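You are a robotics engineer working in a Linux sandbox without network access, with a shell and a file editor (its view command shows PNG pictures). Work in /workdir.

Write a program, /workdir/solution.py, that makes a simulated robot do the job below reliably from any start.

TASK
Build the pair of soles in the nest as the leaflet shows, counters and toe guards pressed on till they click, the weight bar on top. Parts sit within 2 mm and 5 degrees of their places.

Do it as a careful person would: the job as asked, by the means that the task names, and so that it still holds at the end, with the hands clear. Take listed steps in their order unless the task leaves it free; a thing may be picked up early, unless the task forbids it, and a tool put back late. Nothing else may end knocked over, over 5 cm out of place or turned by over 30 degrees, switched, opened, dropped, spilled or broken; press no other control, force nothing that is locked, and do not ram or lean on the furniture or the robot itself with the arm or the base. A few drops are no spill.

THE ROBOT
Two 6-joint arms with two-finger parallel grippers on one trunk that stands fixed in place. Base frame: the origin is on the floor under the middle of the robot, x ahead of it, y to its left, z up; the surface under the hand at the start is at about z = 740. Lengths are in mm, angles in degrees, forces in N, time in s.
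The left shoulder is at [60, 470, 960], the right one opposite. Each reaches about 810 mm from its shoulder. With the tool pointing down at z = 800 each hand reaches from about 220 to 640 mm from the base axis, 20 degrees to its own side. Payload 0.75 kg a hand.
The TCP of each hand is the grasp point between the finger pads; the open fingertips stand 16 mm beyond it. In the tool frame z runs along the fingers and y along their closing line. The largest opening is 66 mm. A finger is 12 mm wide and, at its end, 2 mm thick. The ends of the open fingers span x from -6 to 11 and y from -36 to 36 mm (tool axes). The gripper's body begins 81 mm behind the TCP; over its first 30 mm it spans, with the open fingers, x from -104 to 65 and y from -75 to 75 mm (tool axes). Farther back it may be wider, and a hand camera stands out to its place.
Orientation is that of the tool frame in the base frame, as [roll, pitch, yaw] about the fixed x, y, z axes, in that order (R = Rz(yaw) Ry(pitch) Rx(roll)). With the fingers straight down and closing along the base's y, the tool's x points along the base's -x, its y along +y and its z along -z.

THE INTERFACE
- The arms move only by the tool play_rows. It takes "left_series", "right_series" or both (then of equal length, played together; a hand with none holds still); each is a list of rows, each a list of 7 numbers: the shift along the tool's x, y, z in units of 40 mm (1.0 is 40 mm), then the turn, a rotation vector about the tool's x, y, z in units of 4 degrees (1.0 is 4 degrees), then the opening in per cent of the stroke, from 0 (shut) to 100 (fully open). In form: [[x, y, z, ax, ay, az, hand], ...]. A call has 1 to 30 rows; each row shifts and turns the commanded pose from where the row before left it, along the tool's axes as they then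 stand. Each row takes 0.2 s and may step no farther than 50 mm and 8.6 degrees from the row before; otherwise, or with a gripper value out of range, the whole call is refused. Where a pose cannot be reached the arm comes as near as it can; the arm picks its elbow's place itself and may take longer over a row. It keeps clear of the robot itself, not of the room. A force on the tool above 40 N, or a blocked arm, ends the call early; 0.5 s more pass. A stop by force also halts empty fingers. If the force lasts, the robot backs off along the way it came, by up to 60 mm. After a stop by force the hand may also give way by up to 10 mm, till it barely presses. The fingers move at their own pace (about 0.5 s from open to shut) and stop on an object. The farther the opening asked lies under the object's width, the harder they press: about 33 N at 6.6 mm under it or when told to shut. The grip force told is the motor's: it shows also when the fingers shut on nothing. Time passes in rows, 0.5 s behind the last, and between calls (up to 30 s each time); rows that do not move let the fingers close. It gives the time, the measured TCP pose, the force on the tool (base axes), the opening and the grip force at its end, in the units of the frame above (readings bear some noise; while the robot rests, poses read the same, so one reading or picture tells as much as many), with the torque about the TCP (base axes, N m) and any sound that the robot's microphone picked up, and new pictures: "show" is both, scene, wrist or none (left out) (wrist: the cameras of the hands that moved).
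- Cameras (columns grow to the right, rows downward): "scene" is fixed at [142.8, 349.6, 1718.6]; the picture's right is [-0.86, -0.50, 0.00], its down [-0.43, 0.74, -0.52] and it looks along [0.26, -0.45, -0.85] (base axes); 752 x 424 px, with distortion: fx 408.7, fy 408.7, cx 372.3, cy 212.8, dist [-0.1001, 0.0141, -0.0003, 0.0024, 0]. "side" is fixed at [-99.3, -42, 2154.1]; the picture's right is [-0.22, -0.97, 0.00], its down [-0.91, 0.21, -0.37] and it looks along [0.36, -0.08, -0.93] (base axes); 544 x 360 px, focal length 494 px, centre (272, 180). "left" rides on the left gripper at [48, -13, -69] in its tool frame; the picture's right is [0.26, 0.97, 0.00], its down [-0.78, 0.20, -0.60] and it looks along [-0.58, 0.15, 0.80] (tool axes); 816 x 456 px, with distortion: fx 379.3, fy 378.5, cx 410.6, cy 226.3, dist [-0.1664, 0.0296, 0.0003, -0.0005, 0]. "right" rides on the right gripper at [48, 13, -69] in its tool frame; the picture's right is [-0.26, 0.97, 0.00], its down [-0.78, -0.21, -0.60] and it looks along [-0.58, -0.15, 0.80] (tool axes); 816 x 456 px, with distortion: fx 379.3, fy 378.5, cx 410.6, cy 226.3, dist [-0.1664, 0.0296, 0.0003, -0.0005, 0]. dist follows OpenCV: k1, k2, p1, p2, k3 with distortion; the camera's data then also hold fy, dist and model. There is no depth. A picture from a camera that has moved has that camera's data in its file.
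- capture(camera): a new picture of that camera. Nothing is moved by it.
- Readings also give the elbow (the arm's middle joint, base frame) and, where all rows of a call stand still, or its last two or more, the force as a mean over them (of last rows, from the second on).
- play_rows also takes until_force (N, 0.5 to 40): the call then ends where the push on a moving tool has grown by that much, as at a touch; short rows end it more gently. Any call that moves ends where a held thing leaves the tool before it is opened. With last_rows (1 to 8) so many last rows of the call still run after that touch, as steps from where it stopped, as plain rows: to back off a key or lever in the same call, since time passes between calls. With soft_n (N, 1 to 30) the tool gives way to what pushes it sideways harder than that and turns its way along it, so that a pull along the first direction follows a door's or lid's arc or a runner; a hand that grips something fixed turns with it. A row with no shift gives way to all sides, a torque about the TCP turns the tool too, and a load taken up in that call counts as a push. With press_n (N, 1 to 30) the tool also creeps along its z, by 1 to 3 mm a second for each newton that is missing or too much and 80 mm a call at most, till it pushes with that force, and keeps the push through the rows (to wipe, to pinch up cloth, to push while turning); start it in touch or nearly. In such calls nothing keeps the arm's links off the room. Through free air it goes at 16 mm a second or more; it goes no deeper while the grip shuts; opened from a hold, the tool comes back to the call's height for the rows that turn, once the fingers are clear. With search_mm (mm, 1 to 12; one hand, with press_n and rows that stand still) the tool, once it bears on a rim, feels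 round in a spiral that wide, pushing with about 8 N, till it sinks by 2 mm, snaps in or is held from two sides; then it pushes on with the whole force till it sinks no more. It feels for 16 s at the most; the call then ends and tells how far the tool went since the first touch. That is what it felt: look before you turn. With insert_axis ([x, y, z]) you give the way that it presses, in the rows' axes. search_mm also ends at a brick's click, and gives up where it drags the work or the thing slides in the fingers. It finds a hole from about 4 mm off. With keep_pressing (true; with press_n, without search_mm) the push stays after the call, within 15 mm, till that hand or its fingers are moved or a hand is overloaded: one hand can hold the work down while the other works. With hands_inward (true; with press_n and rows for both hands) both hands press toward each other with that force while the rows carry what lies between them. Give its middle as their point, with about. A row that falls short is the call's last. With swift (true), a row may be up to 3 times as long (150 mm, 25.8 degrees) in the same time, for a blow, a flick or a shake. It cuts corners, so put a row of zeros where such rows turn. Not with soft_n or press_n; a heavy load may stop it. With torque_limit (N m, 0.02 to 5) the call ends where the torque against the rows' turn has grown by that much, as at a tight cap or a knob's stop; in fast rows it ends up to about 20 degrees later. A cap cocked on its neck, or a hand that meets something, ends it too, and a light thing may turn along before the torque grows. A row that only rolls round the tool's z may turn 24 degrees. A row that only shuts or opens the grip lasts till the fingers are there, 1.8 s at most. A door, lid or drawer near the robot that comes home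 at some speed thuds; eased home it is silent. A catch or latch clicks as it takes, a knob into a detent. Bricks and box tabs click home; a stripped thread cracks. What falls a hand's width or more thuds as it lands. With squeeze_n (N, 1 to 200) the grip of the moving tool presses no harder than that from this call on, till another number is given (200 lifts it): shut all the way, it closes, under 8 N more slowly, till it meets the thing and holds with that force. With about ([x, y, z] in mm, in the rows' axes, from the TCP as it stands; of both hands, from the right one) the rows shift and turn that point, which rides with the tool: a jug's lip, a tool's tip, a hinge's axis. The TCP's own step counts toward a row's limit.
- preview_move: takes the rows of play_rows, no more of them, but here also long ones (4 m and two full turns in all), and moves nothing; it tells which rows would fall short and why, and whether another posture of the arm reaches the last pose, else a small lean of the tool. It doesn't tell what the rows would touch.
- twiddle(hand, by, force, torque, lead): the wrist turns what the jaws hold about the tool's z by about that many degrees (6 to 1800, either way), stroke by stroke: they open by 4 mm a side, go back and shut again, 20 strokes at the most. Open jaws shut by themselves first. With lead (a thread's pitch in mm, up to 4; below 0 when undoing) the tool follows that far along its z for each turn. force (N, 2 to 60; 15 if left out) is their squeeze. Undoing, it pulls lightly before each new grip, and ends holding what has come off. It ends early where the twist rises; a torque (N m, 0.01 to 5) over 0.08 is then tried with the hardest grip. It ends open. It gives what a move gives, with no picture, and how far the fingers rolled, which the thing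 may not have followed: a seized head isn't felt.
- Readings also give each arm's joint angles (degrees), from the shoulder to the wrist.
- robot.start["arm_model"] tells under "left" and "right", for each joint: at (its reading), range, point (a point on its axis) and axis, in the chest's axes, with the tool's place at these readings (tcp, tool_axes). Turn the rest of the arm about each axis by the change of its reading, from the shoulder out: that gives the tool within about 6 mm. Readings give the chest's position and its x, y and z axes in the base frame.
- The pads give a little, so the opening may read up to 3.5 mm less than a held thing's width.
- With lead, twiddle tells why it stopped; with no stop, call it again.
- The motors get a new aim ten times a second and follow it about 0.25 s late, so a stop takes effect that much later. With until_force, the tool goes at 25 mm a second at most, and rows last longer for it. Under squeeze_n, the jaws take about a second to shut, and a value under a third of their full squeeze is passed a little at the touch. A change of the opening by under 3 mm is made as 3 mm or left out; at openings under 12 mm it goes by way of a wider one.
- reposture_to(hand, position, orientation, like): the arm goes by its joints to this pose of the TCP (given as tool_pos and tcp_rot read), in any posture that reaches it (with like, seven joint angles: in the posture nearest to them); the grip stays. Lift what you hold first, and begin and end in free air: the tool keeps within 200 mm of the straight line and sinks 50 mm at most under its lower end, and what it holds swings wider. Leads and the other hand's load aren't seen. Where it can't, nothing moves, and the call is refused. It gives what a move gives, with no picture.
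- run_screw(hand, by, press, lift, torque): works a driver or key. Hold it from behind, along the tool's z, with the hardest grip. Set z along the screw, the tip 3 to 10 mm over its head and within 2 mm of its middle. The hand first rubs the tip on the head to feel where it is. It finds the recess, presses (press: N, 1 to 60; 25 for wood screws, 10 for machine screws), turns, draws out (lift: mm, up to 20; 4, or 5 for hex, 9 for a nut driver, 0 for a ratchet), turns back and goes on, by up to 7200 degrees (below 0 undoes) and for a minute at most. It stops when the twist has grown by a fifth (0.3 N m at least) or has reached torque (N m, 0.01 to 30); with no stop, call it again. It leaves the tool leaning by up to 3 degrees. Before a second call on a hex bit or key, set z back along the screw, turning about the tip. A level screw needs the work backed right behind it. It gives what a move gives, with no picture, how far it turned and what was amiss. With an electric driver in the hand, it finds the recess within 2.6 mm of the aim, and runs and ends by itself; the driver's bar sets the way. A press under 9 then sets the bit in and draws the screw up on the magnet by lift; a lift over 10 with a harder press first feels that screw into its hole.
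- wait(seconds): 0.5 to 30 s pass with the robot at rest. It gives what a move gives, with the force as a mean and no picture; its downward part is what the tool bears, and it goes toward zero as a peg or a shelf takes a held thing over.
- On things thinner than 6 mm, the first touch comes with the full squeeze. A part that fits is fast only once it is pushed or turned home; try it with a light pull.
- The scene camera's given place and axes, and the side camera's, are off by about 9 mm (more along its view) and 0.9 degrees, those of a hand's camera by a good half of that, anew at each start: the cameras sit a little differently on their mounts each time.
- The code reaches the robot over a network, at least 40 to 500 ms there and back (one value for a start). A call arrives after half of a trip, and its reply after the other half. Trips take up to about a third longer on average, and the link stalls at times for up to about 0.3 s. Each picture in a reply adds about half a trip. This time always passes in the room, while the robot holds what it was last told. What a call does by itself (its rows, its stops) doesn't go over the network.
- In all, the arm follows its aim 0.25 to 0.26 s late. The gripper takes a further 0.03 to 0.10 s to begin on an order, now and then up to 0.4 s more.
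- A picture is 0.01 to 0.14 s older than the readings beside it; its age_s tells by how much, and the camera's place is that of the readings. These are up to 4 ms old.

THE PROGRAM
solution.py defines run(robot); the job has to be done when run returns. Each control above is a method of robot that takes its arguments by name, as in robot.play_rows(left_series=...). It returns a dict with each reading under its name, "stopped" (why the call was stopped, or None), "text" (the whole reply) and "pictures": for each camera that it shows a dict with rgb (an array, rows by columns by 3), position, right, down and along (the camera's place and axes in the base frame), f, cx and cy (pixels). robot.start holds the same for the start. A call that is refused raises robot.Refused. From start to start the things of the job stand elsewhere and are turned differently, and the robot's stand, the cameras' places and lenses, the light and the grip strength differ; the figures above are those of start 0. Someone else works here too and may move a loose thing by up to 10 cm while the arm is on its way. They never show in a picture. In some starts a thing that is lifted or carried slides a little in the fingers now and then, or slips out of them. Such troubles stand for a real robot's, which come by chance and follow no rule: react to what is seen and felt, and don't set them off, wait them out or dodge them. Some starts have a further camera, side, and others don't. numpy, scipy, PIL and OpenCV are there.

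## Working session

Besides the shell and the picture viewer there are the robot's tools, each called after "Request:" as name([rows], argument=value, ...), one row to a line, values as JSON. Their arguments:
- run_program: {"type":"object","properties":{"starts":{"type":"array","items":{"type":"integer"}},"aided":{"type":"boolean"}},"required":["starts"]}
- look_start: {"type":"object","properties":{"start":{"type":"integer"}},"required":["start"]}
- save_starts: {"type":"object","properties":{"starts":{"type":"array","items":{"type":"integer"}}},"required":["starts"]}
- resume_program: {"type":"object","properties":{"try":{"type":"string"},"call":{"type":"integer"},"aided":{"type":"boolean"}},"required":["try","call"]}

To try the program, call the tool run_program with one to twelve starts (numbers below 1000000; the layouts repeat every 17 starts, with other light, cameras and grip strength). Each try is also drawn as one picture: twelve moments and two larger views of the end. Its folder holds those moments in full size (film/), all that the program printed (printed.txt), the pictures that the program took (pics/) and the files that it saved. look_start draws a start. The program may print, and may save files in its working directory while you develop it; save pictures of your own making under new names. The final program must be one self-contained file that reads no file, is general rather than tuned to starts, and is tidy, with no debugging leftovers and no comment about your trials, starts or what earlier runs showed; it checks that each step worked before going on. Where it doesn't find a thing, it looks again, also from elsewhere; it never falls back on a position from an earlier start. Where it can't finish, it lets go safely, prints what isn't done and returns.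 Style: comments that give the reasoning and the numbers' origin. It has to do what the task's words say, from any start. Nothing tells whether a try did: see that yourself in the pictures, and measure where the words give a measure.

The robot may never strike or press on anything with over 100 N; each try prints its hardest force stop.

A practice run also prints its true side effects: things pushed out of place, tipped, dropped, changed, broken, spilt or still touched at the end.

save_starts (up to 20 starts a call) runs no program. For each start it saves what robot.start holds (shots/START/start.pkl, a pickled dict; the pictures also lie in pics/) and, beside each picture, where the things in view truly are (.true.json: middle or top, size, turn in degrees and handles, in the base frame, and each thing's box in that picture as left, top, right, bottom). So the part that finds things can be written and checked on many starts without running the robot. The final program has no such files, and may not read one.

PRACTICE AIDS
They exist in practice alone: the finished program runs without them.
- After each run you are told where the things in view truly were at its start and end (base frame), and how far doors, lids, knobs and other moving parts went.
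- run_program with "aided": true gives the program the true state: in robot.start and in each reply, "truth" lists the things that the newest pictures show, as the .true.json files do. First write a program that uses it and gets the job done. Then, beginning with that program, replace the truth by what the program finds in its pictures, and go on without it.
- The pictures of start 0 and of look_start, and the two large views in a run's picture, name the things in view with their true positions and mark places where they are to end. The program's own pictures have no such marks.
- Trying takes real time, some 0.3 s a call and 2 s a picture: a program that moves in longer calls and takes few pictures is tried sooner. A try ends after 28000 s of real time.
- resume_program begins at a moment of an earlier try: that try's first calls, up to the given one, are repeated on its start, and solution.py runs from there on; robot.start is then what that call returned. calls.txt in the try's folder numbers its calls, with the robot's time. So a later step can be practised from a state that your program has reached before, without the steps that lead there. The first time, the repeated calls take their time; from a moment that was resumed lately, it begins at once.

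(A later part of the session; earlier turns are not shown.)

```bash
cd /workdir && cat src/i_bench.py src/j_grasp.py
```

```text
# ---------------------------------------------------------------- looking and moving about

# The parts in the leaflet's order, each with the foot that it goes on.
ORDER = [(kind, foot) for kind in ('outsole', 'midsole', 'shank', 'heel cushion', 'side pad',
                                   'ball pad', 'toe guard', 'heel counter', 'insole')
         for foot in SIDES] + [('weight bar', None)]
# Places (x, y, heading, pitch) from which the left camera covers its half of the table.
SURVEY = ((260, 340, -20, -15), (260, 180, -20, -15), (260, 60, -20, -15), (290, -20, -20, 0),
          (400, 40, -25, 5), (400, 100, 0, -15), (470, 220, -40, -15), (470, 340, -15, -15),
          (470, 380, 40, -15), (470, 460, 40, -15), (470, 500, 0, -15), (300, 500, 0, -15))
SURVEY_HEIGHT = 940.0
TRAVEL = POCKET_FLOOR + PIN_HEIGHT + 22  # what is carried stays this high, over the nest's pins
ON_TABLE = spread((20, 20, 0.15), (0.05, 0.05, 20))
ANYHOW = spread((20, 20, 8), (10, 10, 20))


class Bench:
    """The two arms and what is known of the table."""

    def __init__(self, robot):
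        self.arms = {side: Arm(robot, side) for side in SIDES}
        self.map = Map({side: arm.calibration for side, arm in self.arms.items()})
        self.nest, self.leaflet = Thing('nest'), None
        self.parts = [Thing(f'{foot} {kind}' if f'{foot} {kind}' in SHAPES else kind)
                      for kind, foot in ORDER]
        self.built = {}  # (kind, foot): the part that sits there
        self.bare = np.zeros(CELLS.shape[:2], bool)  # where the table itself was seen
        self.working = None  # the arm that is not parked

    def others(self, *things):
        return [other for other in self.map.things if other not in things and not other.holder]

    def missing(self):
        return [part for part in self.parts if part not in self.map.things]

    # ---- moving

    def clear_of_leaflet(self, arm, hand, margin=12):
        points = [BODY, finger_points(arm.opening)[::7]]
        points += [apply(thing.value, thing.shape.outline) for thing in self.map.things
                   if thing.holder is arm]
        return not (self.leaflet and self.leaflet.touches(apply(hand, np.vstack(points)), margin))

    def route(self, arm, goal):
        """Corners of a way up, across and to above the goal, round the leaflet if need be."""
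        start = arm.calibration.hand(arm.aim)
        held = [apply(t.pose, t.shape.outline)[:, 2].min() for t in self.map.things if t.holder is arm]
        level = TRAVEL + max([TIP[2]] + [arm.hand[2, 3] - z for z in held])
        if norm(goal[:2, 3] - start[:2, 3]) < 8 and norm(to_twist(inverse(start) @ goal)[3:]) < 0.2:
            return [goal]

        def drawn_in(hand, by):
            inward = -by * about_z(arm.bearing(hand))[:, 0]
            return shift(*inward[:2], max(0, level - hand[2, 3])) @ hand

        for by in (0, 50, 100, 150, 200):
            corners = [start, drawn_in(start, 0), drawn_in(start, by), drawn_in(goal, by),
                       drawn_in(goal, 0), goal]
            corners = [b for a, b in zip([0, *corners], corners) if not np.allclose(a, b)]
            poses = [p for a, b in zip(corners, corners[1:]) for p in arm.between(a, b, 25)]
            if all(arm.solve(p, 3 * DEG) is not None and (
                    p[2, 3] < level - 1 or self.clear_of_leaflet(arm, p, 8)) for p in poses):
                return corners[1:] or [goal]
        raise Setback('no free way there')

    def park(self, arm):
        arm.move(*self.route(arm, hand_pose((330, 520 * SIDES[arm.side], 1000))))
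        self.working = None

    def go(self, arm, goal, **options):
        """Brings an arm down on a pose, with the other one out of the way."""
        if self.working not in (None, arm):
            self.park(self.working)
        self.working = arm
        arm.land(*self.route(arm, raised(goal, 20))[:-1], goal, **options)

    def viewpoints(self, arm, point, distance):
        """Hand poses, handiest first, that show the point just over the fingertips."""
        target = arm.mount[:3, 3] * [1, 0, 1] + distance * about_y(-20 * DEG)[:, 2]
        bearing = arm.bearing(shift(*point))
        views = []
        for turn, pitch in itertools.product(range(-135, 136, 15), (-15, 0, 12, 24)):
            hand = hand_pose(point, bearing + turn * DEG, pitch * DEG) @ shift(*-target)
            joints = arm.solve(raised(hand, 20))
            if (joints is not None and arm.solve(hand) is not None and hand[2, 3] > TRAVEL
                    and self.clear_of_leaflet(arm, hand, 20)):
                views.append((norm(joints - arm.joints) + abs(pitch) / 25, len(views), hand))
        return [hand for *_, hand in sorted(views)]

    def views(self, point, distance, count, arms=None, apart=40 * DEG):
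        """Up to count (arm, pose) pairs that show a point from different sides."""
        arms = arms or sorted(self.arms.values(), key=lambda arm: norm(
            arm.linkage.shoulder[:2] - point[:2]) - 80 * (arm is self.working))
        chosen = []
        for arm in arms:
            for hand in self.viewpoints(arm, point, distance):
                if len(chosen) < count and all(
                        abs(wrap(heading_of(hand) - heading_of(h))) > apart for _, h in chosen):
                    chosen.append((arm, hand))
        return chosen

    def pictures_from(self, views):
        pictures = []
        for arm, hand in views:
            self.go(arm, hand, grip=STROKE, show=True)
            pictures.append(Picture(arm, *arm.snapshot()))
        return pictures

    def survey_views(self, arm, turn=0):
        y = SIDES[arm.side]
        hands = [hand_pose((x, out * y, SURVEY_HEIGHT), (heading + turn) * y * DEG, pitch * DEG)
                 for x, out, heading, pitch in SURVEY]
        return [(arm, hand) for hand in hands if arm.solve(raised(hand, 20), 4 * DEG) is not None
                and self.clear_of_leaflet(arm, hand)]

    # ---- finding

    def lay(self, thing, pose):
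        """Enters a thing: flat on the table, unless it may lie on something else."""
        under = at_cells(heights(self.others(thing)), footprint(thing, pose))
        if thing is self.nest:
            self.map.put(thing, flat(*pose[:2, 3], POCKET_FLOOR, yaw_of(pose)), ON_TABLE)
        elif (thing.kind in ('shank', 'insole') or under.max() > TABLE + 1  # these two have rests
              or abs(pose[2, 3] - TABLE) > 9 or tilt_of(pose) > 12 * DEG):
            self.map.put(thing, pose, ANYHOW)
        else:
            self.map.put(thing, flat(*pose[:2, 3], TABLE, yaw_of(pose)), ON_TABLE)

    def find(self, things, pictures, above=0.0):
        """Searches the pictures for those things that are not on the map, and enters them."""
        for picture in pictures if self.leaflet else ():
            self.leaflet.blot_out(picture, self.map.camera(picture))
        for look in ('plate', 'tan', 'white', 'teal', 'steel', 'black', 'blue', 'orange', 'red',
                     'yellow'):  # things that may hide others come first
            missing = [t for t in things if t.shape.look == look and t not in self.map.things]
            cameras, groups = self.map.cameras(pictures), []
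            for thing in {thing.name: thing for thing in missing}.values():
                level = TABLE + above + {'nest': 8, 'insole': 10, 'shank': 4}.get(thing.kind, 0)
                # The nest comes before the arms' errors, of up to 6 degrees, are known.
                deviation = {'nest': spread(8, 4), 'shank': spread(8, 10)}.get(
                    thing.kind, spread((5, 5, 3 + above / 3), (1.5 + above / 3,) * 2 + (10,)))
                groups += [(thing.name, group) for group in sightings(
                    pictures, cameras, thing, level, deviation, self.others())]
            for name, group in sorted(groups, key=lambda pair: -sum(s.worth for s in pair[1])):
                thing = next((t for t in missing if t.name == name), None)
                if thing and sum(s.worth for s in group) > 0.45 and self.is_new(thing, group[0]):
                    self.enter(thing, group)
                    missing.remove(thing)
            if groups:
                for _ in range(5):
                    self.map.step(pictures)

    def is_new(self, thing, sighting):
        """Whether a sighting is neither on the leaflet nor a like thing that is already found."""
        camera = self.map.camera(sighting.picture)
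        if self.leaflet and self.leaflet.touches(
                np.linspace(sighting.pose[:3, 3], camera[:3, 3], 60), 5):
            return False
        labels = sighting.picture.draw(camera, [
            (other, other.pose) for other in self.map.things if other.shape.look == thing.shape.look])
        taken = cv2.dilate(labels * (labels != FINGER), np.ones((9, 9)))
        return np.mean(at_pixels(taken, sighting.edges.pixels) > 0) < 0.45

    def enter(self, thing, group):
        self.lay(thing, group[0].pose)
        for sighting in group:
            # A part that looks the same when turned may have been fitted the other way round.
            edges, turn = sighting.edges, yaw_of(sighting.pose) - yaw_of(thing.pose)
            edges.points = edges.points @ about_z(turn - wrap(turn, period_of(thing.kind))).T
            sighting.picture.found[thing] = edges

    def note_bare_table(self, picture):
        camera = self.map.camera(picture)
        points = apply(inverse(camera), lift(CELLS.reshape(-1, 2), TABLE))
        pixels = project(points)
        grey = picture.image[..., 1] / picture.table_grey()
        plain = (norm(chroma_of(picture.image)) < 0.09) & (grey > 0.6) & (picture.fingers == 0)
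        self.bare |= (in_view(pixels) & at_pixels(plain, pixels)
                      & (norm(points) < 2 * (camera[2, 3] - TABLE))).reshape(self.bare.shape)

    def survey(self):
        """Calibrates the cameras and arms, and finds the nest, the leaflet and the parts."""
        for arm in self.arms.values():
            self.park(arm)
        pictures = []
        for turn in (0, 25, -25):
            for arm in self.arms.values():
                shots = []
                for _, hand in self.survey_views(arm, turn):
                    self.go(arm, hand, grip=STROKE, show=True)
                    shots.append(arm.snapshot())
                images = [rgb for rgb, _, _ in shots]
                arm.balance = white_balance(images)
                arm.mount = find_mount(arm.side, arm.opening, images)
                pictures += [Picture(arm, *shot) for shot in shots]
            self.find([self.nest], pictures)
            if self.nest in self.map.things:
                break
        else:
            raise Setback('the nest is nowhere to be seen')
        self.leaflet = Leaflet(pictures, self.map.cameras(pictures), self.nest.pose)
        # More views of the nest, from several sides, tell the joints' errors apart.
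        for arm in sorted(self.arms.values(), key=lambda arm: arm is not self.working):
            for view in self.views(self.nest.pose[:3, 3], 270, 3, [arm]):
                pictures += self.pictures_from([view])
                for reach in (36, 24, 16, 10, 6):
                    self.map.match(pictures[-1], reach)
                    self.map.step(pictures)
        self.map.fit(pictures, (5, 3))
        self.find(self.parts, pictures)
        self.map.fit(pictures, (6, 3))
        self.leaflet = Leaflet(pictures, self.map.cameras(pictures), self.nest.pose)
        self.map.commit()
        for picture in pictures:
            self.note_bare_table(picture)

    def absorb(self, pictures, reach=12, wanted=()):
        """Refines the map with new pictures, and searches them for the wanted things.

        A thing that a picture doesn't bear out may have been nudged; if that doesn't explain it,
        it is left out of that picture.
        """
        for thing in self.map.things:
            self.map.loosen(thing, spread((0.05, 0.05, 0.01), (0, 0, 0.03)))
        doubted = set()
        while True:
            self.map.fit(pictures, (reach, reach * 2 // 3, 5, 3))
            amiss = [(picture, thing) for picture in pictures for thing in self.map.things
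                     if thing not in picture.ignored and 0 <= self.borne_out([picture], thing) < 0.35]
            if not amiss:
                break
            self.map.revert(pictures)
            for picture, thing in amiss:
                if thing in doubted or thing is self.nest:
                    picture.ignored.add(thing)
            for thing in {thing for _, thing in amiss} - doubted - {self.nest}:
                self.map.loosen(thing, spread((1.5, 1.5, 0), (0, 0, 1)))
                doubted.add(thing)
        for above in (0, 22):  # on the table, or as high as the soles in the nest
            if any(thing not in self.map.things for thing in wanted):
                self.find(wanted, pictures, above)
                self.map.fit(pictures, (5, 3))
        self.map.commit()
        for picture in pictures:
            self.note_bare_table(picture)

    def borne_out(self, pictures, thing):
        """The share of a thing's edges that the pictures confirm; -1 if too little of it shows."""
        hits, expected = self.map.support(pictures, thing)
        if expected < 12:
            return -1
        return 0 if all(thing in picture.ignored for picture in pictures) else hits / expected

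    def hunt(self, thing, near=None):
        """Looks for a thing where it was last, on the large things, and all over the table."""
        self.map.forget(thing)
        places = [] if near is None else [(near, 200, 3), (near, 320, 4)]
        places += [(base.pose[:3, 3], 230, 2) for base in self.others()
                   if base.shape.radius > 90 and thing.kind == 'shank']
        rounds = [lambda at=at, rest=rest: self.views(np.r_[at[:2], TABLE + 10], *rest)
                  for at, *rest in places]
        rounds += [lambda arm=arm, turn=turn: self.survey_views(arm, turn)
                   for turn in (20, -20) for arm in self.arms.values()]
        for views in rounds:
            pictures = self.pictures_from(views())
            if pictures:
                self.absorb(pictures, wanted=self.missing())
            note('  hunt', thing.name, len(pictures), thing in self.map.things and thing.pose[:3, 3], picture=pictures[0] if pictures else None)
            if thing in self.map.things:
                return

# ---------------------------------------------------------------- choosing a grasp

WAIST = (-20.0, -3.4)  # where a right sole is narrowest and its sides are parallel
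# Per kind: the fingertips' height over its underside, and how far it sinks below its seat's rim.
# A wall is taken high enough for the inner finger to stay clear of the midsole.
HOLD = {'outsole': (4.0, POCKET_DEPTH), 'midsole': (5.0, 6.0), 'shank': (0.5, 4.0),
        'heel cushion': (2.0, 8.0), 'side pad': (2.0, 8.0), 'ball pad': (2.0, 8.0),
        'toe guard': (12.0, 8.0), 'heel counter': (18.0, 8.0), 'insole': (0.7, 26.0),
        'weight bar': (3.0, PIN_HEIGHT - 22)}
PITCHES = (0, 10, -10, 20, -20, 28, -28, 35, -35, 42, -42)  # beyond these the body meets the table
LEEWAY = 11.0  # the fingers open by this much more than the width of what they take
FACE = np.mgrid[-3.5:8.5:13j, 0:0:1j, -8:16:49j].reshape(3, -1).T  # a finger's inner face


class Grasp:
    """A hand's pose in a thing's frame, the width between the fingers, and a cost."""

    def __init__(self, tips, heading, pitch, top, width, cost, leeway=LEEWAY):
        # A leaning finger has one corner lower. The middle of what it touches goes to the point,
        # since a curved wall turns in the pinch until it stands square there.
        face = apply(hand_pose((0, 0, 0), heading, pitch), FACE)
        lowest = face[:, 2].min()
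        middle = face[face[:, 2] <= lowest + top - tips[2]].mean(0)
        self.hand = hand_pose(tips - np.r_[middle[:2], lowest], heading, pitch)
        self.tips, self.width, self.opening = tips[2], width, min(width + leeway, STROKE)
        self.cost = cost + (pitch / (20 * DEG)) ** 2 + 0.5 * (pitch < 0)


def grasps(thing):
    """All ways to take a thing, with the closing line level."""
    kind, z, top = thing.kind, HOLD[thing.kind][0], thing.shape.height
    a, b = thing.shape.outline[:, :2].max(0)
    if kind in WALLS:  # pinched, best at the middle, where it is pressed on most evenly
        along = np.linspace(0.1, 0.9, 13)
        inner, outer = (wall_point(kind, thing.foot, along, across, lambda h: h) for across in (0, 1))
        lines = [((*(p + q)[:2] / 2, np.clip(p[2] - 10, HOLD['toe guard'][0] - 1, z)),
                  np.arctan2(*(q - p)[1::-1]) + np.pi / 2, p[2], 3.4, 70 * (t - 0.5) ** 2)
                 for p, q, t in zip(inner, outer, along)]
    elif thing.foot:
        width = {'outsole': 51.0, 'midsole': 41.8, 'insole': 40.3}[kind]
        lines = [((WAIST[0], -SIDES[thing.foot] * WAIST[1], z), 0, top, width, 0)]
    elif kind == 'weight bar':
        lines = [((0, 0, z), np.pi / 2, top, 2 * a, 0)]
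    elif period_of(kind) < 1:
        lines = [((0, 0, z), heading * DEG, top, 2 * a, 0) for heading in range(0, 180, 20)]
    else:  # across, or else end to end
        lines = [((0, 0, z), 0, top, 2 * b, 0), ((0, 0, z), np.pi / 2, top, 2 * a, 4)]
    if kind == 'shank':  # it may lie in a tight place
        lines += [((x, 0, z), 0, top, 2 * b, 2 + abs(x) / 8 + (LEEWAY - leeway) / 2, leeway)
                  for x in (-18, -9, 0, 9, 18) for leeway in (LEEWAY, 6)]
    if thing.pose[2, 3] > TABLE + 3 and kind not in WALLS:  # it may be half sunk into something
        lines += [((x, y, z + rise), heading, top, width, cost + 2 * rise, *leeway)
                  for (x, y, _), heading, _, width, cost, *leeway in lines
                  for rise in (1.5, 3, 4.5) if z + rise <= top - 1.5]
    return [Grasp(tips, heading + flip, pitch * DEG, *rest)
            for tips, heading, *rest in lines for flip in (0, np.pi) for pitch in PITCHES]


def turns_of(kind):
    """The turns that leave a thing as it was."""
    step = max(period_of(kind), 30 * DEG)
    return [flat(0, 0, 0, yaw) for yaw in np.arange(0, 2 * np.pi - 0.01, step)]


class Planner:
    """Weighs grasps for one thing against the arms' reach and whatever stands around."""

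    def __init__(self, bench, thing):
        self.bench, self.thing, self.grasps = bench, thing, grasps(thing)
        self.heights = heights(bench.others(thing))
        self.near, self.far = grown(self.heights, 2), grown(self.heights, 8)
        known = grown(heights(bench.others()), 4) > TABLE
        self.unknown = grown((~bench.bare & ~known).astype('u1'), 3)

    def strain(self, arm, hand):
        """The cost of a pose to an arm: infinite out of reach, high near a limit."""
        joints = arm.solve(hand, 4 * DEG)
        if joints is None or arm.solve(raised(hand, TRAVEL + 40 - hand[2, 3]), 4 * DEG) is None:
            return np.inf
        spare = np.minimum(joints - arm.linkage.low, arm.linkage.high - joints).min()
        return (max(0, 1 - spare / (20 * DEG)) * 4
                + max(0, 1 - (joints[2] - arm.linkage.crank) / (60 * DEG)) * 5)

    def crowding(self, arm, hand, opening):
        """The cost of what stands near the hand: infinite if it would be touched."""
        fingers, body = apply(hand, finger_points(opening)), apply(hand, BODY)
        level = np.maximum(fingers[:, 2], fingers[:, 2].min() + 2)
        if ((at_cells(self.heights, fingers) > level).any()
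                or (at_cells(self.far, body) > body[:, 2] - 8).any()
                or self.bench.leaflet.touches(np.vstack([body, fingers]), 6)):
            return np.inf
        low = fingers[fingers[:, 2] < TABLE + 14]
        return (5 * (at_cells(self.near, fingers) > level).any()
                + 1.5 * (at_cells(self.far, fingers) > level + 2).any()
                + 3 * at_cells(self.unknown, low).sum() / max(len(low), 1)
                + 3 * at_cells(self.unknown, body[body[:, 2] < TABLE + 30]).any()
                + 2 * self.bench.leaflet.touches(body, 25))

    def best(self, start, goals):
        """The cheapest (cost, arm, grasp, goal) that takes the thing from start to one of goals."""
        options = []
        for arm, grasp in itertools.product(self.bench.arms.values(), self.grasps):
            first = grasp.cost + self.strain(arm, start @ grasp.hand)
            for k, goal in enumerate(goals if first < np.inf else ()):
                turn = abs(wrap(yaw_of(goal) - yaw_of(start)))
                cost = first + 2 * self.strain(arm, goal @ grasp.hand) + 0.2 * turn
                if cost < np.inf:
                    options.append((cost, arm, grasp, k))
        best = (np.inf, None, None, None)
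        for cost, arm, grasp, k in sorted(options, key=lambda option: option[0]):
            if cost >= best[0]:
                break
            cost += self.crowding(arm, start @ grasp.hand, grasp.opening)
            if cost < best[0]:
                cost += self.crowding(arm, goals[k] @ grasp.hand, grasp.opening)
            if cost < best[0]:
                best = (cost, arm, grasp, k)
        return best

    def free_spots(self):
        """Poses on the bare table where the thing has room, with the fingers, in the arms' middle."""
        taken = grown(((self.heights > TABLE) | (self.unknown > 0)).astype('u1'), 12)
        spots = []
        for x, y, yaw in itertools.product(range(240, 560, 20), range(-400, 401, 20),
                                           np.arange(0, period_of(self.thing.kind), np.pi / 4)):
            pose = flat(x, y, TABLE, yaw)
            if not at_cells(taken, footprint(self.thing, pose)).any():
                spots.append(pose)
        return spots

    def by_way_of_table(self, start, goals=()):
        """The cheapest way to a spot from which the goals are in reach: (cost, arm, grasp, spot)."""
        best = (np.inf, None, None, None)
        if self.best(start, [start])[0] == np.inf:
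            return best
        shoulders = np.array([arm.linkage.shoulder[:2] for arm in self.bench.arms.values()])
        if not goals:
            shoulders = shoulders[None, norm(shoulders - start[:2, 3]).argmin()]
        spots = sorted(self.free_spots(), key=lambda pose: max(
            norm(shoulders - pose[:2, 3]).max(), 400) + 0.2 * norm(start[:2, 3] - pose[:2, 3]))
        for tried, spot in enumerate(spots[:120]):
            if tried >= 16 and best[0] < np.inf:
                break
            cost, arm, grasp, _ = self.best(start, [spot])
            if cost < best[0] and goals:
                cost += self.best(spot, goals)[0]
            if cost < best[0]:
                best = (cost, arm, grasp, spot)
        return best

    def spot_for_held(self):
        """The nearest spot where the hand can set down what it holds."""
        thing = self.thing
        for spot in sorted(self.free_spots(), key=lambda pose: norm((pose - thing.pose)[:2, 3])):
            hand = spot @ inverse(thing.value)
            if self.strain(thing.holder, hand) + self.crowding(thing.holder, hand, STROKE) < 8:
                return spot
        raise Setback('there is no room to set it down')
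```

```bash
cd /workdir && cat src/k_job.py; cat tmp/logger.py tmp/x3.py
```

```text
# ---------------------------------------------------------------- handling one part

GUIDED = (*WALLS, 'insole', 'weight bar')  # led down by hand; the others drop in from the rim
HOVER = 2.5  # over a rim, so that a landing's scatter of 2 mm doesn't touch it


def feelers(thing):
    """The points of a thing that have to lie true; a round one has only its middle."""
    return thing.shape.outline if period_of(thing.kind) > 1 else np.zeros((1, 3))


def nearest_turn(seat, thing):
    """The seat, turned to the thing as far as that leaves the thing looking the same."""
    turn = yaw_of(thing.pose) - yaw_of(seat)
    return seat @ flat(0, 0, 0, turn - wrap(turn, period_of(thing.kind)))


def misfit(thing, seat):
    """How far the worst point of a thing lies off its seat: sideways, and above it."""
    outline = SHAPES[thing.name].outline
    error = apply(thing.pose, outline) - apply(nearest_turn(seat, thing), outline)
    return np.array([norm(error[:, :2]).max(), error[:, 2].max()])


class Handler(Bench):
    """Takes parts up and sets them down."""

    def held(self):
        return next((thing for thing in self.map.things if thing.holder), None)

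    def lying_on(self, base):
        """The loose parts that lie on a thing."""
        top = heights([base])
        return [part for part in self.others(base, self.nest, *self.built.values())
                if part.pose[2, 3] > base.pose[2, 3] + 1.5 - 3 * (base is self.nest)
                and (at_cells(top, footprint(part, part.pose)) > TABLE).any()]

    def check_on(self, thing, arm):
        """Makes sure, by the arm's newest picture, that a thing is still there and lies free."""
        self.map.loosen(thing, spread((1.5, 1.5, 0), (0, 0, 1)))
        picture, before = Picture(arm, *arm.snapshot()), thing.pose
        self.absorb([picture], wanted=self.missing())
        note(' view', self.map.support([picture], thing), to_twist(inverse(before) @ thing.pose) / spread(1, 1), thing.pose[:3, 3], picture=picture)
        if 0 <= self.borne_out([picture], thing) < 0.4:
            self.hunt(thing, before[:3, 3])
            raise Setback('it is not where it was')
        if self.lying_on(thing):
            raise Setback('something lies on it')

    def take(self, thing, arm, grasp):
        clear = thing.shape.height - grasp.tips + 7
        self.go(arm, raised(thing.pose @ grasp.hand, clear + 45), grip=grasp.opening, show=True)
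        self.check_on(thing, arm)
        arm.land(raised(thing.pose @ grasp.hand, clear), show=True)
        self.check_on(thing, arm)
        goal, leeway = thing.pose @ grasp.hand, (grasp.opening - grasp.width) / 2
        arm.true_up(goal, TIP + np.outer((-0.5, 0.5), (0, grasp.opening, 0)), clear, 0.3 * leeway)
        arm.lower(raised(goal, 0.5))
        arm.dip(goal[2, 3] + 0.5)
        found = inverse(arm.hand) @ thing.pose
        # 15 N hold the soft parts without marring them; the hard ones get the full squeeze.
        arm.set_grip(0, squeeze_n=200 if thing.kind in (*WALLS, 'weight bar', 'shank') else 15)
        note(' grip', arm.opening, grasp.width, arm.squeeze, (arm.hand - goal)[:3, 3], arm.push)
        if not 0.4 * grasp.width < arm.opening < grasp.width + 3:
            self.map.loosen(thing, spread((3, 3, 0), (0, 0, 5)))
            raise Setback('the fingers did not find it')
        # The fingers centre it and square it up.
        off = to_twist(found @ grasp.hand) * [1, 0, 1, 0, 1, 0]
        thing.grasp = grasp
        self.map.put(thing, from_twist(off) @ inverse(grasp.hand), spread((0.6, 0.6, 0.4), 1.5), arm)
        arm.move(raised(arm.hand, 25))

    def measure_held(self, thing):
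        """Measures the held thing and what is under it, and gives its pose in the hand."""
        arm = thing.holder
        # The pads give by 0.04 mm per newton; the rest of the lost width is the thing's own give.
        share = min(1.0, (arm.opening + 0.04 * arm.squeeze) / thing.grasp.width)
        thing.shape = SHAPES[thing.name].squashed(thing.grasp.hand, share)
        shot, before = arm.snapshot(), thing.value
        self.map.loosen(thing, spread((0.4, 0.3, 0.2), 0.5))
        picture = Picture(arm, *shot)
        self.absorb([picture], 14)
        if self.borne_out([picture], thing) < 0.55:  # it may have slid or turned in the fingers
            note('  doubt', self.map.support([picture], thing), picture=picture)
            hand, camera = self.map.hand(picture), self.map.camera(picture)
            steps = np.eye(6)[[0, 2, 4, 5]] * spread(3, 8)
            best = max((Sighting(picture, camera, thing, hand @ shift(*TIP) @ from_twist(step)
                                 @ shift(*-TIP) @ before, spread(4, 10), self.others())
                        for step in np.vstack([0 * steps[0], steps, -steps, 2 * steps, -2 * steps])),
                       key=lambda sighting: sighting.hits)
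            shape, picture = thing.shape, Picture(arm, *shot)
            self.map.put(thing, inverse(hand) @ best.pose, spread(1, 2), arm)
            thing.shape = shape
            self.absorb([picture], 8)
        note(' held', self.map.support([picture], thing), to_twist(inverse(before) @ thing.value) / spread(1, 1), arm.opening, picture.wobble / spread(1, 1), picture=picture)
        if self.borne_out([picture], thing) < 0.35:
            raise Setback('it does not show in the fingers as it should')
        return from_twist(picture.wobble) @ thing.value

    def line_up(self, thing, seat, height, tolerance, dipping=False):
        """Brings the held thing true over its seat, until a picture bears that out."""
        for attempt in range(5):
            held = self.measure_held(thing)
            goal = nearest_turn(seat(), thing) @ inverse(held)
            if not thing.holder.true_up(goal, apply(held, feelers(thing)), height,
                                        tolerance + 0.15 * attempt, dipping):
                break
        return goal

    def lead_down(self, thing, seat):
        """Leads the held thing past its rim and down to its seat; gives whether it got there."""
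        arm, rim = thing.holder, HOLD[thing.kind][1]
        goal = self.line_up(thing, seat, rim + HOVER, 0.6, dipping=True)
        arm.snapped = False
        if not arm.dip(goal[2, 3] + rim - 2.5):
            return False
        arm.lower(raised(goal, HOVER if thing.kind == 'insole' else 0.0), show=True)
        self.measure_held(thing)
        note('  down', misfit(thing, seat()), arm.push)
        if misfit(thing, seat())[1] > 0.7 * rim and not arm.snapped:
            return False
        if thing.kind == 'insole':  # the walls leave it 2 mm of play, so it is lined up once more
            self.line_up(thing, seat, HOVER, 0.6)
            return True
        arm.dip(goal[2, 3])
        if thing.kind in WALLS and not arm.snapped:
            arm.press(35)
            return arm.snapped
        return True

    def put(self, thing, seat, turn):
        """Puts the held thing into its seat; seat is a function, as the pictures keep refining it."""
        arm, rim = thing.holder, HOLD[thing.kind][1]
        for _ in range(4):
            self.go(arm, raised(seat() @ turn @ inverse(thing.value), rim + 14), show=True)
            if thing.kind not in GUIDED:
                self.line_up(thing, seat, rim + HOVER, 0.45)
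                break
            if self.lead_down(thing, seat):
                break
        else:
            raise Setback('it does not go in')
        note('  let go', misfit(thing, seat()), to_twist(inverse(nearest_turn(seat(), thing)) @ thing.pose) / spread(1, 1))
        self.let_go(thing, seat()[2, 3])

    def let_go(self, thing, level):
        arm, pose = thing.holder, thing.pose
        self.map.put(thing, flat(*pose[:2, 3], level, yaw_of(pose)), spread((1, 1, 1.5), (2, 2, 1.5)))
        arm.set_grip(thing.grasp.opening - 3)
        note('  opened', (arm.hand @ inverse(thing.grasp.hand))[:3, 3] - pose[:3, 3])
        arm.move(raised(arm.hand, 25))

    def set_down(self, thing, spot):
        """Sets the held thing on the table."""
        arm, goal = thing.holder, spot @ inverse(thing.value)
        self.go(arm, raised(goal, 10))
        arm.lower(raised(goal, 1))
        arm.dip(goal[2, 3] + 1)
        self.let_go(thing, TABLE)
        self.map.put(thing, thing.pose, spread((3, 3, 0.15), (0.05, 0.05, 5)))

    def free_hand(self):
        """After a setback: what the hand still holds is set down, what it lost is looked for."""
        arm, thing = self.working, self.held()
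        if thing:
            arm.set_grip(0)
        if thing and arm.opening > 0.4 * thing.grasp.width:
            self.set_down(thing, Planner(self, thing).spot_for_held())
        elif thing:
            self.hunt(thing, thing.pose[:3, 3])
        elif arm and arm.grip == 0:
            arm.set_grip(min(arm.opening + LEEWAY - 3, STROKE))


# ---------------------------------------------------------------- the job

class Job(Handler):
    """Fills the seats in the leaflet's order."""

    def seat(self, kind, foot):
        """Where a part belongs, going by the part that takes it."""
        if kind == 'weight bar':
            return self.nest.pose @ shift(z=OUTSOLE_FLOOR + 14 + 4)
        if kind == 'outsole':
            return self.nest.pose @ shift(y=POCKET_Y * SIDES[foot])
        if kind == 'midsole':
            return self.built['outsole', foot].pose @ shift(z=OUTSOLE_FLOOR)
        midsole = self.built['midsole', foot].pose
        if kind in RECESS:
            x, y = RECESS[kind]
            return midsole @ shift(x, -SIDES[foot] * y, 14 - SHAPES[kind].height)
        if kind in WALLS:
            return midsole @ shift(WALLS[kind][0], 0, 10 - OUTSOLE_FLOOR)
        return midsole @ shift(z=14)

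    def allow_for_play(self):
        """A touch can shift the soles within their play of about a mm."""
        for part in self.built.values():
            self.map.loosen(part, spread((0.4, 0.4, 0), (0, 0, 0.2)))

    # ---- checking

    def fills_recess(self, picture, thing, seat):
        """Whether an insert's colour fills its recess and keeps inside it, give or take 2 pixels."""
        outline = thing.shape.outline
        along = np.roll(outline, -1, 0) - np.roll(outline, 1, 0)
        outward = np.cross(along, (0, 0, 1)) / norm(along)[:, None]
        rings = [outline + offset * outward + [0, 0, thing.shape.height] for offset in (-1.6, 1.6)]
        rgb = at_pixels(picture.image, project(apply(inverse(self.map.camera(picture)) @ seat, rings)))
        if thing.shape.look in CHROMA:
            inside, outside = likeness(rgb, thing.shape.look) > 0.5
        else:
            inside, outside = rgb[..., 1] < 0.55 * np.median(rgb[1, :, 1])
        note('  fill', inside.mean(), outside.mean(), picture=picture)
        return inside.mean() > 0.9 and outside.mean() < 0.05

    def sits(self, thing, kind, foot):
        """Whether the map has a thing on its seat; one that lies on a rim is 3.6 mm high or more."""
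        aside, above = misfit(thing, self.seat(kind, foot))
        return aside < 2.0 and above < 1.8

    def inspect(self, thing, kind, foot):
        """Looks at a placed part from two sides, as one view can't tell a high edge from a far one."""
        self.allow_for_play()
        pictures = self.pictures_from(self.views(
            self.seat(kind, foot)[:3, 3], 150 + thing.shape.radius, 2, apart=95 * DEG))
        if kind in RECESS:
            self.map.forget(thing)
            self.absorb(pictures)
            if all([self.fills_recess(p, thing, self.seat(kind, foot)) for p in pictures]):
                self.map.put(thing, self.seat(kind, foot), spread((0.5, 0.5, 0.1), (0.1, 0.1, 1)))
                return True
        else:
            self.absorb(pictures)
            note('  after', self.map.support(pictures, thing), misfit(thing, self.seat(kind, foot)), to_twist(inverse(nearest_turn(self.seat(kind, foot), thing)) @ thing.pose) / spread(1, 1), thing.pose[:3, 3], picture=pictures[-1])
            if self.borne_out(pictures, thing) > 0.5:
                return kind in WALLS or self.sits(thing, kind, foot)
        self.hunt(thing, self.seat(kind, foot)[:3, 3])
        return thing in self.map.things and self.sits(thing, kind, foot)

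    # ---- building

    def choose(self, kind, foot):
        """The part for a seat: of two like ones, that on the nest, else that on the foot's side."""
        spare = [p for p in self.parts if p.kind == kind and p.foot in (foot, None)
                 and p not in self.built.values()]
        if not any(p in self.map.things for p in spare):
            self.hunt(spare[0])
        spare = [p for p in spare if p in self.map.things]
        if not spare:
            raise Setback('it is nowhere to be seen')
        on_nest = self.lying_on(self.nest)
        return max(spare, key=lambda p: (p in on_nest, p.pose[1, 3] * SIDES.get(foot, 0)))

    def carry(self, thing, arm, grasp, spot):
        """Takes a thing to a spot on the table."""
        if arm is None:
            self.hunt(thing, thing.pose[:3, 3])
            raise Setback(f'no arm can take the {thing.name}')
        note(' carry', thing.name, thing.pose[:3, 3], arm.side, spot[:3, 3], yaw_of(spot) / DEG)
        self.take(thing, arm, grasp)
        self.set_down(thing, spot)

    def advance(self, kind, foot):
        """Makes the next move toward filling a seat: clears the way, hands the part on, or fits it."""
        thing = self.choose(kind, foot)
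        for other in self.lying_on(self.nest) + self.lying_on(thing):
            if other is not thing:
                return self.carry(other, *Planner(self, other).by_way_of_table(other.pose)[1:])
        planner, turns = Planner(self, thing), turns_of(kind)
        height = HOVER if kind == 'insole' else 0.0 if kind in GUIDED else HOLD[kind][1] + HOVER
        goals = [raised(self.seat(kind, foot) @ turn, height) for turn in turns]
        cost, arm, grasp, k = planner.best(thing.pose, goals)
        note(kind, foot, thing.pose[:3, 3], 'cost', cost, arm and arm.side, grasp and np.degrees(np.arcsin(grasp.hand[2, 0])))
        if cost > 10:
            roundabout, *leg = planner.by_way_of_table(thing.pose, goals)
            if roundabout + 6 <= cost:
                return self.carry(thing, *leg)
        self.take(thing, arm, grasp)
        self.allow_for_play()
        self.put(thing, lambda: self.seat(kind, foot), turns[k])
        if self.inspect(thing, kind, foot):
            self.built[kind, foot] = thing
        note('RESULT', kind, foot, (kind, foot) in self.built)

    def fill(self, kind, foot):
        """Works on one seat till it is filled; gives the last setback if that fails."""
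        trouble = 'it does not sit'
        for _ in range(10):
            checkpoint(self)
            try:
                self.free_hand()
                self.advance(kind, foot)
            except Setback as setback:
                trouble = str(setback)
                note('SETBACK', setback)
            if (kind, foot) in self.built:
                return None
        return trouble

    def build(self):
        for kind, foot in ORDER:
            trouble = (kind, foot) not in self.built and self.fill(kind, foot)
            if trouble:
                print(f'Stopped at the {foot or ""} {kind}: {trouble}')
                return


def run(robot):
    job = Job(robot)
    job.survey()
    job.build()

import sys,pickle,time,os,traceback,glob,types,io,json
np.set_printoptions(precision=2,suppress=True,linewidth=250)
cv2.setNumThreads(1)
G={}
class Logged:
    def __init__(s,robot):
        s.r=robot;s.start=robot.start;s.Refused=robot.Refused;s.log=[];s.n=0;s.t=robot.start['time_s']
    def __getattr__(s,name):
        if name.startswith('__') or name=='r': raise AttributeError(name)
        def f(**kw):
            d=getattr(s.r,name)(**kw);s.n+=1;s.t=d.get('time_s',s.t)
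            s.log.append((name,kw,{k:(v if k!='pictures' else {c:s.n for c in v}) for k,v in d.items()}))
            for l in d.get('text','').split('\n'):
                if 'sound' in l.lower() or 'heard' in l.lower(): print('   ##',l)
            if d.get('stopped'): print('   ## stopped',d['stopped'])
            return d
        return f
def overlay(W,pic,sc=1,text='',crop=None):
    im=cv2.resize((np.sqrt(np.clip(pic.image,0,255)/255)*255).astype('u1'),None,fx=sc,fy=sc,interpolation=cv2.INTER_CUBIC);cam=W.camera(pic);scene=[(t,cam@W.seen(pic,t)) for t in W.things];lab=pic.draw(cam,scene)
    big=cv2.resize(lab//2,None,fx=sc,fy=sc,interpolation=cv2.INTER_NEAREST)
    for k,t in enumerate(W.things):
        e=pic.edges(cam,scene,lab,k,3);seen=W.seen(pic,t)
        for u,m in zip(project(apply(seen,e.points)),e.misses(seen)): cv2.circle(im,tuple(np.rint((u+.5)*sc-.5).astype(int)),1,(0,255,0) if abs(m)<1 else (255,0,0),-1)
        if len(e.points)<.5*e.expected or not e.expected:
            cs,_=cv2.findContours((big==k+1).astype('u1'),cv2.RETR_LIST,cv2.CHAIN_APPROX_NONE);cv2.drawContours(im,cs,-1,(255,0,255),1)
    cv2.putText(im,text,(5,20),0,.6,(255,255,0),2)
    return im
def note(*a,picture=None):
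    R=G['R'];print('%4d %5.0f'%(R.n,R.t),*[round(float(x),2) if isinstance(x,(float,np.floating)) else x for x in a])
    if picture is not None:
        os.makedirs('o',exist_ok=True);cv2.imwrite('o/%04d.jpg'%R.n,overlay(G['job'].map,picture,1,'%d %s'%(R.n,a[0]))[...,::-1],[1,93])
class _P(pickle.Pickler):
    def persistent_id(s,o):
        if isinstance(o,Logged): return ('robot',)
        if isinstance(o,type) and globals().get(o.__name__) is o: return ('class',o.__name__)
        if isinstance(o,Shape): return next((('shape',k) for k,v in SHAPES.items() if v is o),None)
        if isinstance(o,dict) and 'rgb' in o: return ('none',)
class _U(pickle.Unpickler):
    def persistent_load(s,p):
        return {'robot':lambda:G.get('R'),'class':lambda:globals()[p[1]],'shape':lambda:SHAPES[p[1]],'none':lambda:None}[p[0]]()
def checkpoint(job):
    R=G['R'];os.makedirs('ck',exist_ok=True)
    with open('ck/%04d_%.1f.pkl'%(R.n,R.t),'wb') as f: _P(f).dump(job)
def restore(R):
    if R.start['time_s']==0: return None
    st=os.getcwd().split('_start')[1].split('_')[0]
    fs=sorted(glob.glob('/workdir/runs/*_start%s*/ck/*_%.1f.pkl'%(st,R.start['time_s'])))
    print('restoring',fs,os.getcwd())
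    R.n=int(os.path.basename(fs[-1]).split('_')[0]);job=_U(open(fs[-1],'rb')).load()
    for a in job.arms.values(): a.reply=dict(a.reply,pictures={})
    return job
def run(robot):
    R=G['R']=Logged(robot);sys.stdout=open('out.txt','w',buffering=1);t0=time.process_time()
    try: main(R)
    except Exception: traceback.print_exc(file=sys.stdout);sys.stdout=sys.__stdout__;print(traceback.format_exc()[-600:])
    finally:
        print('cpu',time.process_time()-t0,'sim',R.t)
        pickle.dump(({k:v for k,v in robot.start.items() if k!='pictures'},R.log),open('log.pkl','wb'));sys.stdout=sys.__stdout__
def main(robot):
    job=G['job']=restore(robot)
    if job is None:
        job=G['job']=Job(robot);job.survey()
        for t in job.parts: note(t.name,t.pose[:3,3] if t in job.map.things else 'MISSING')
    job.build()
```

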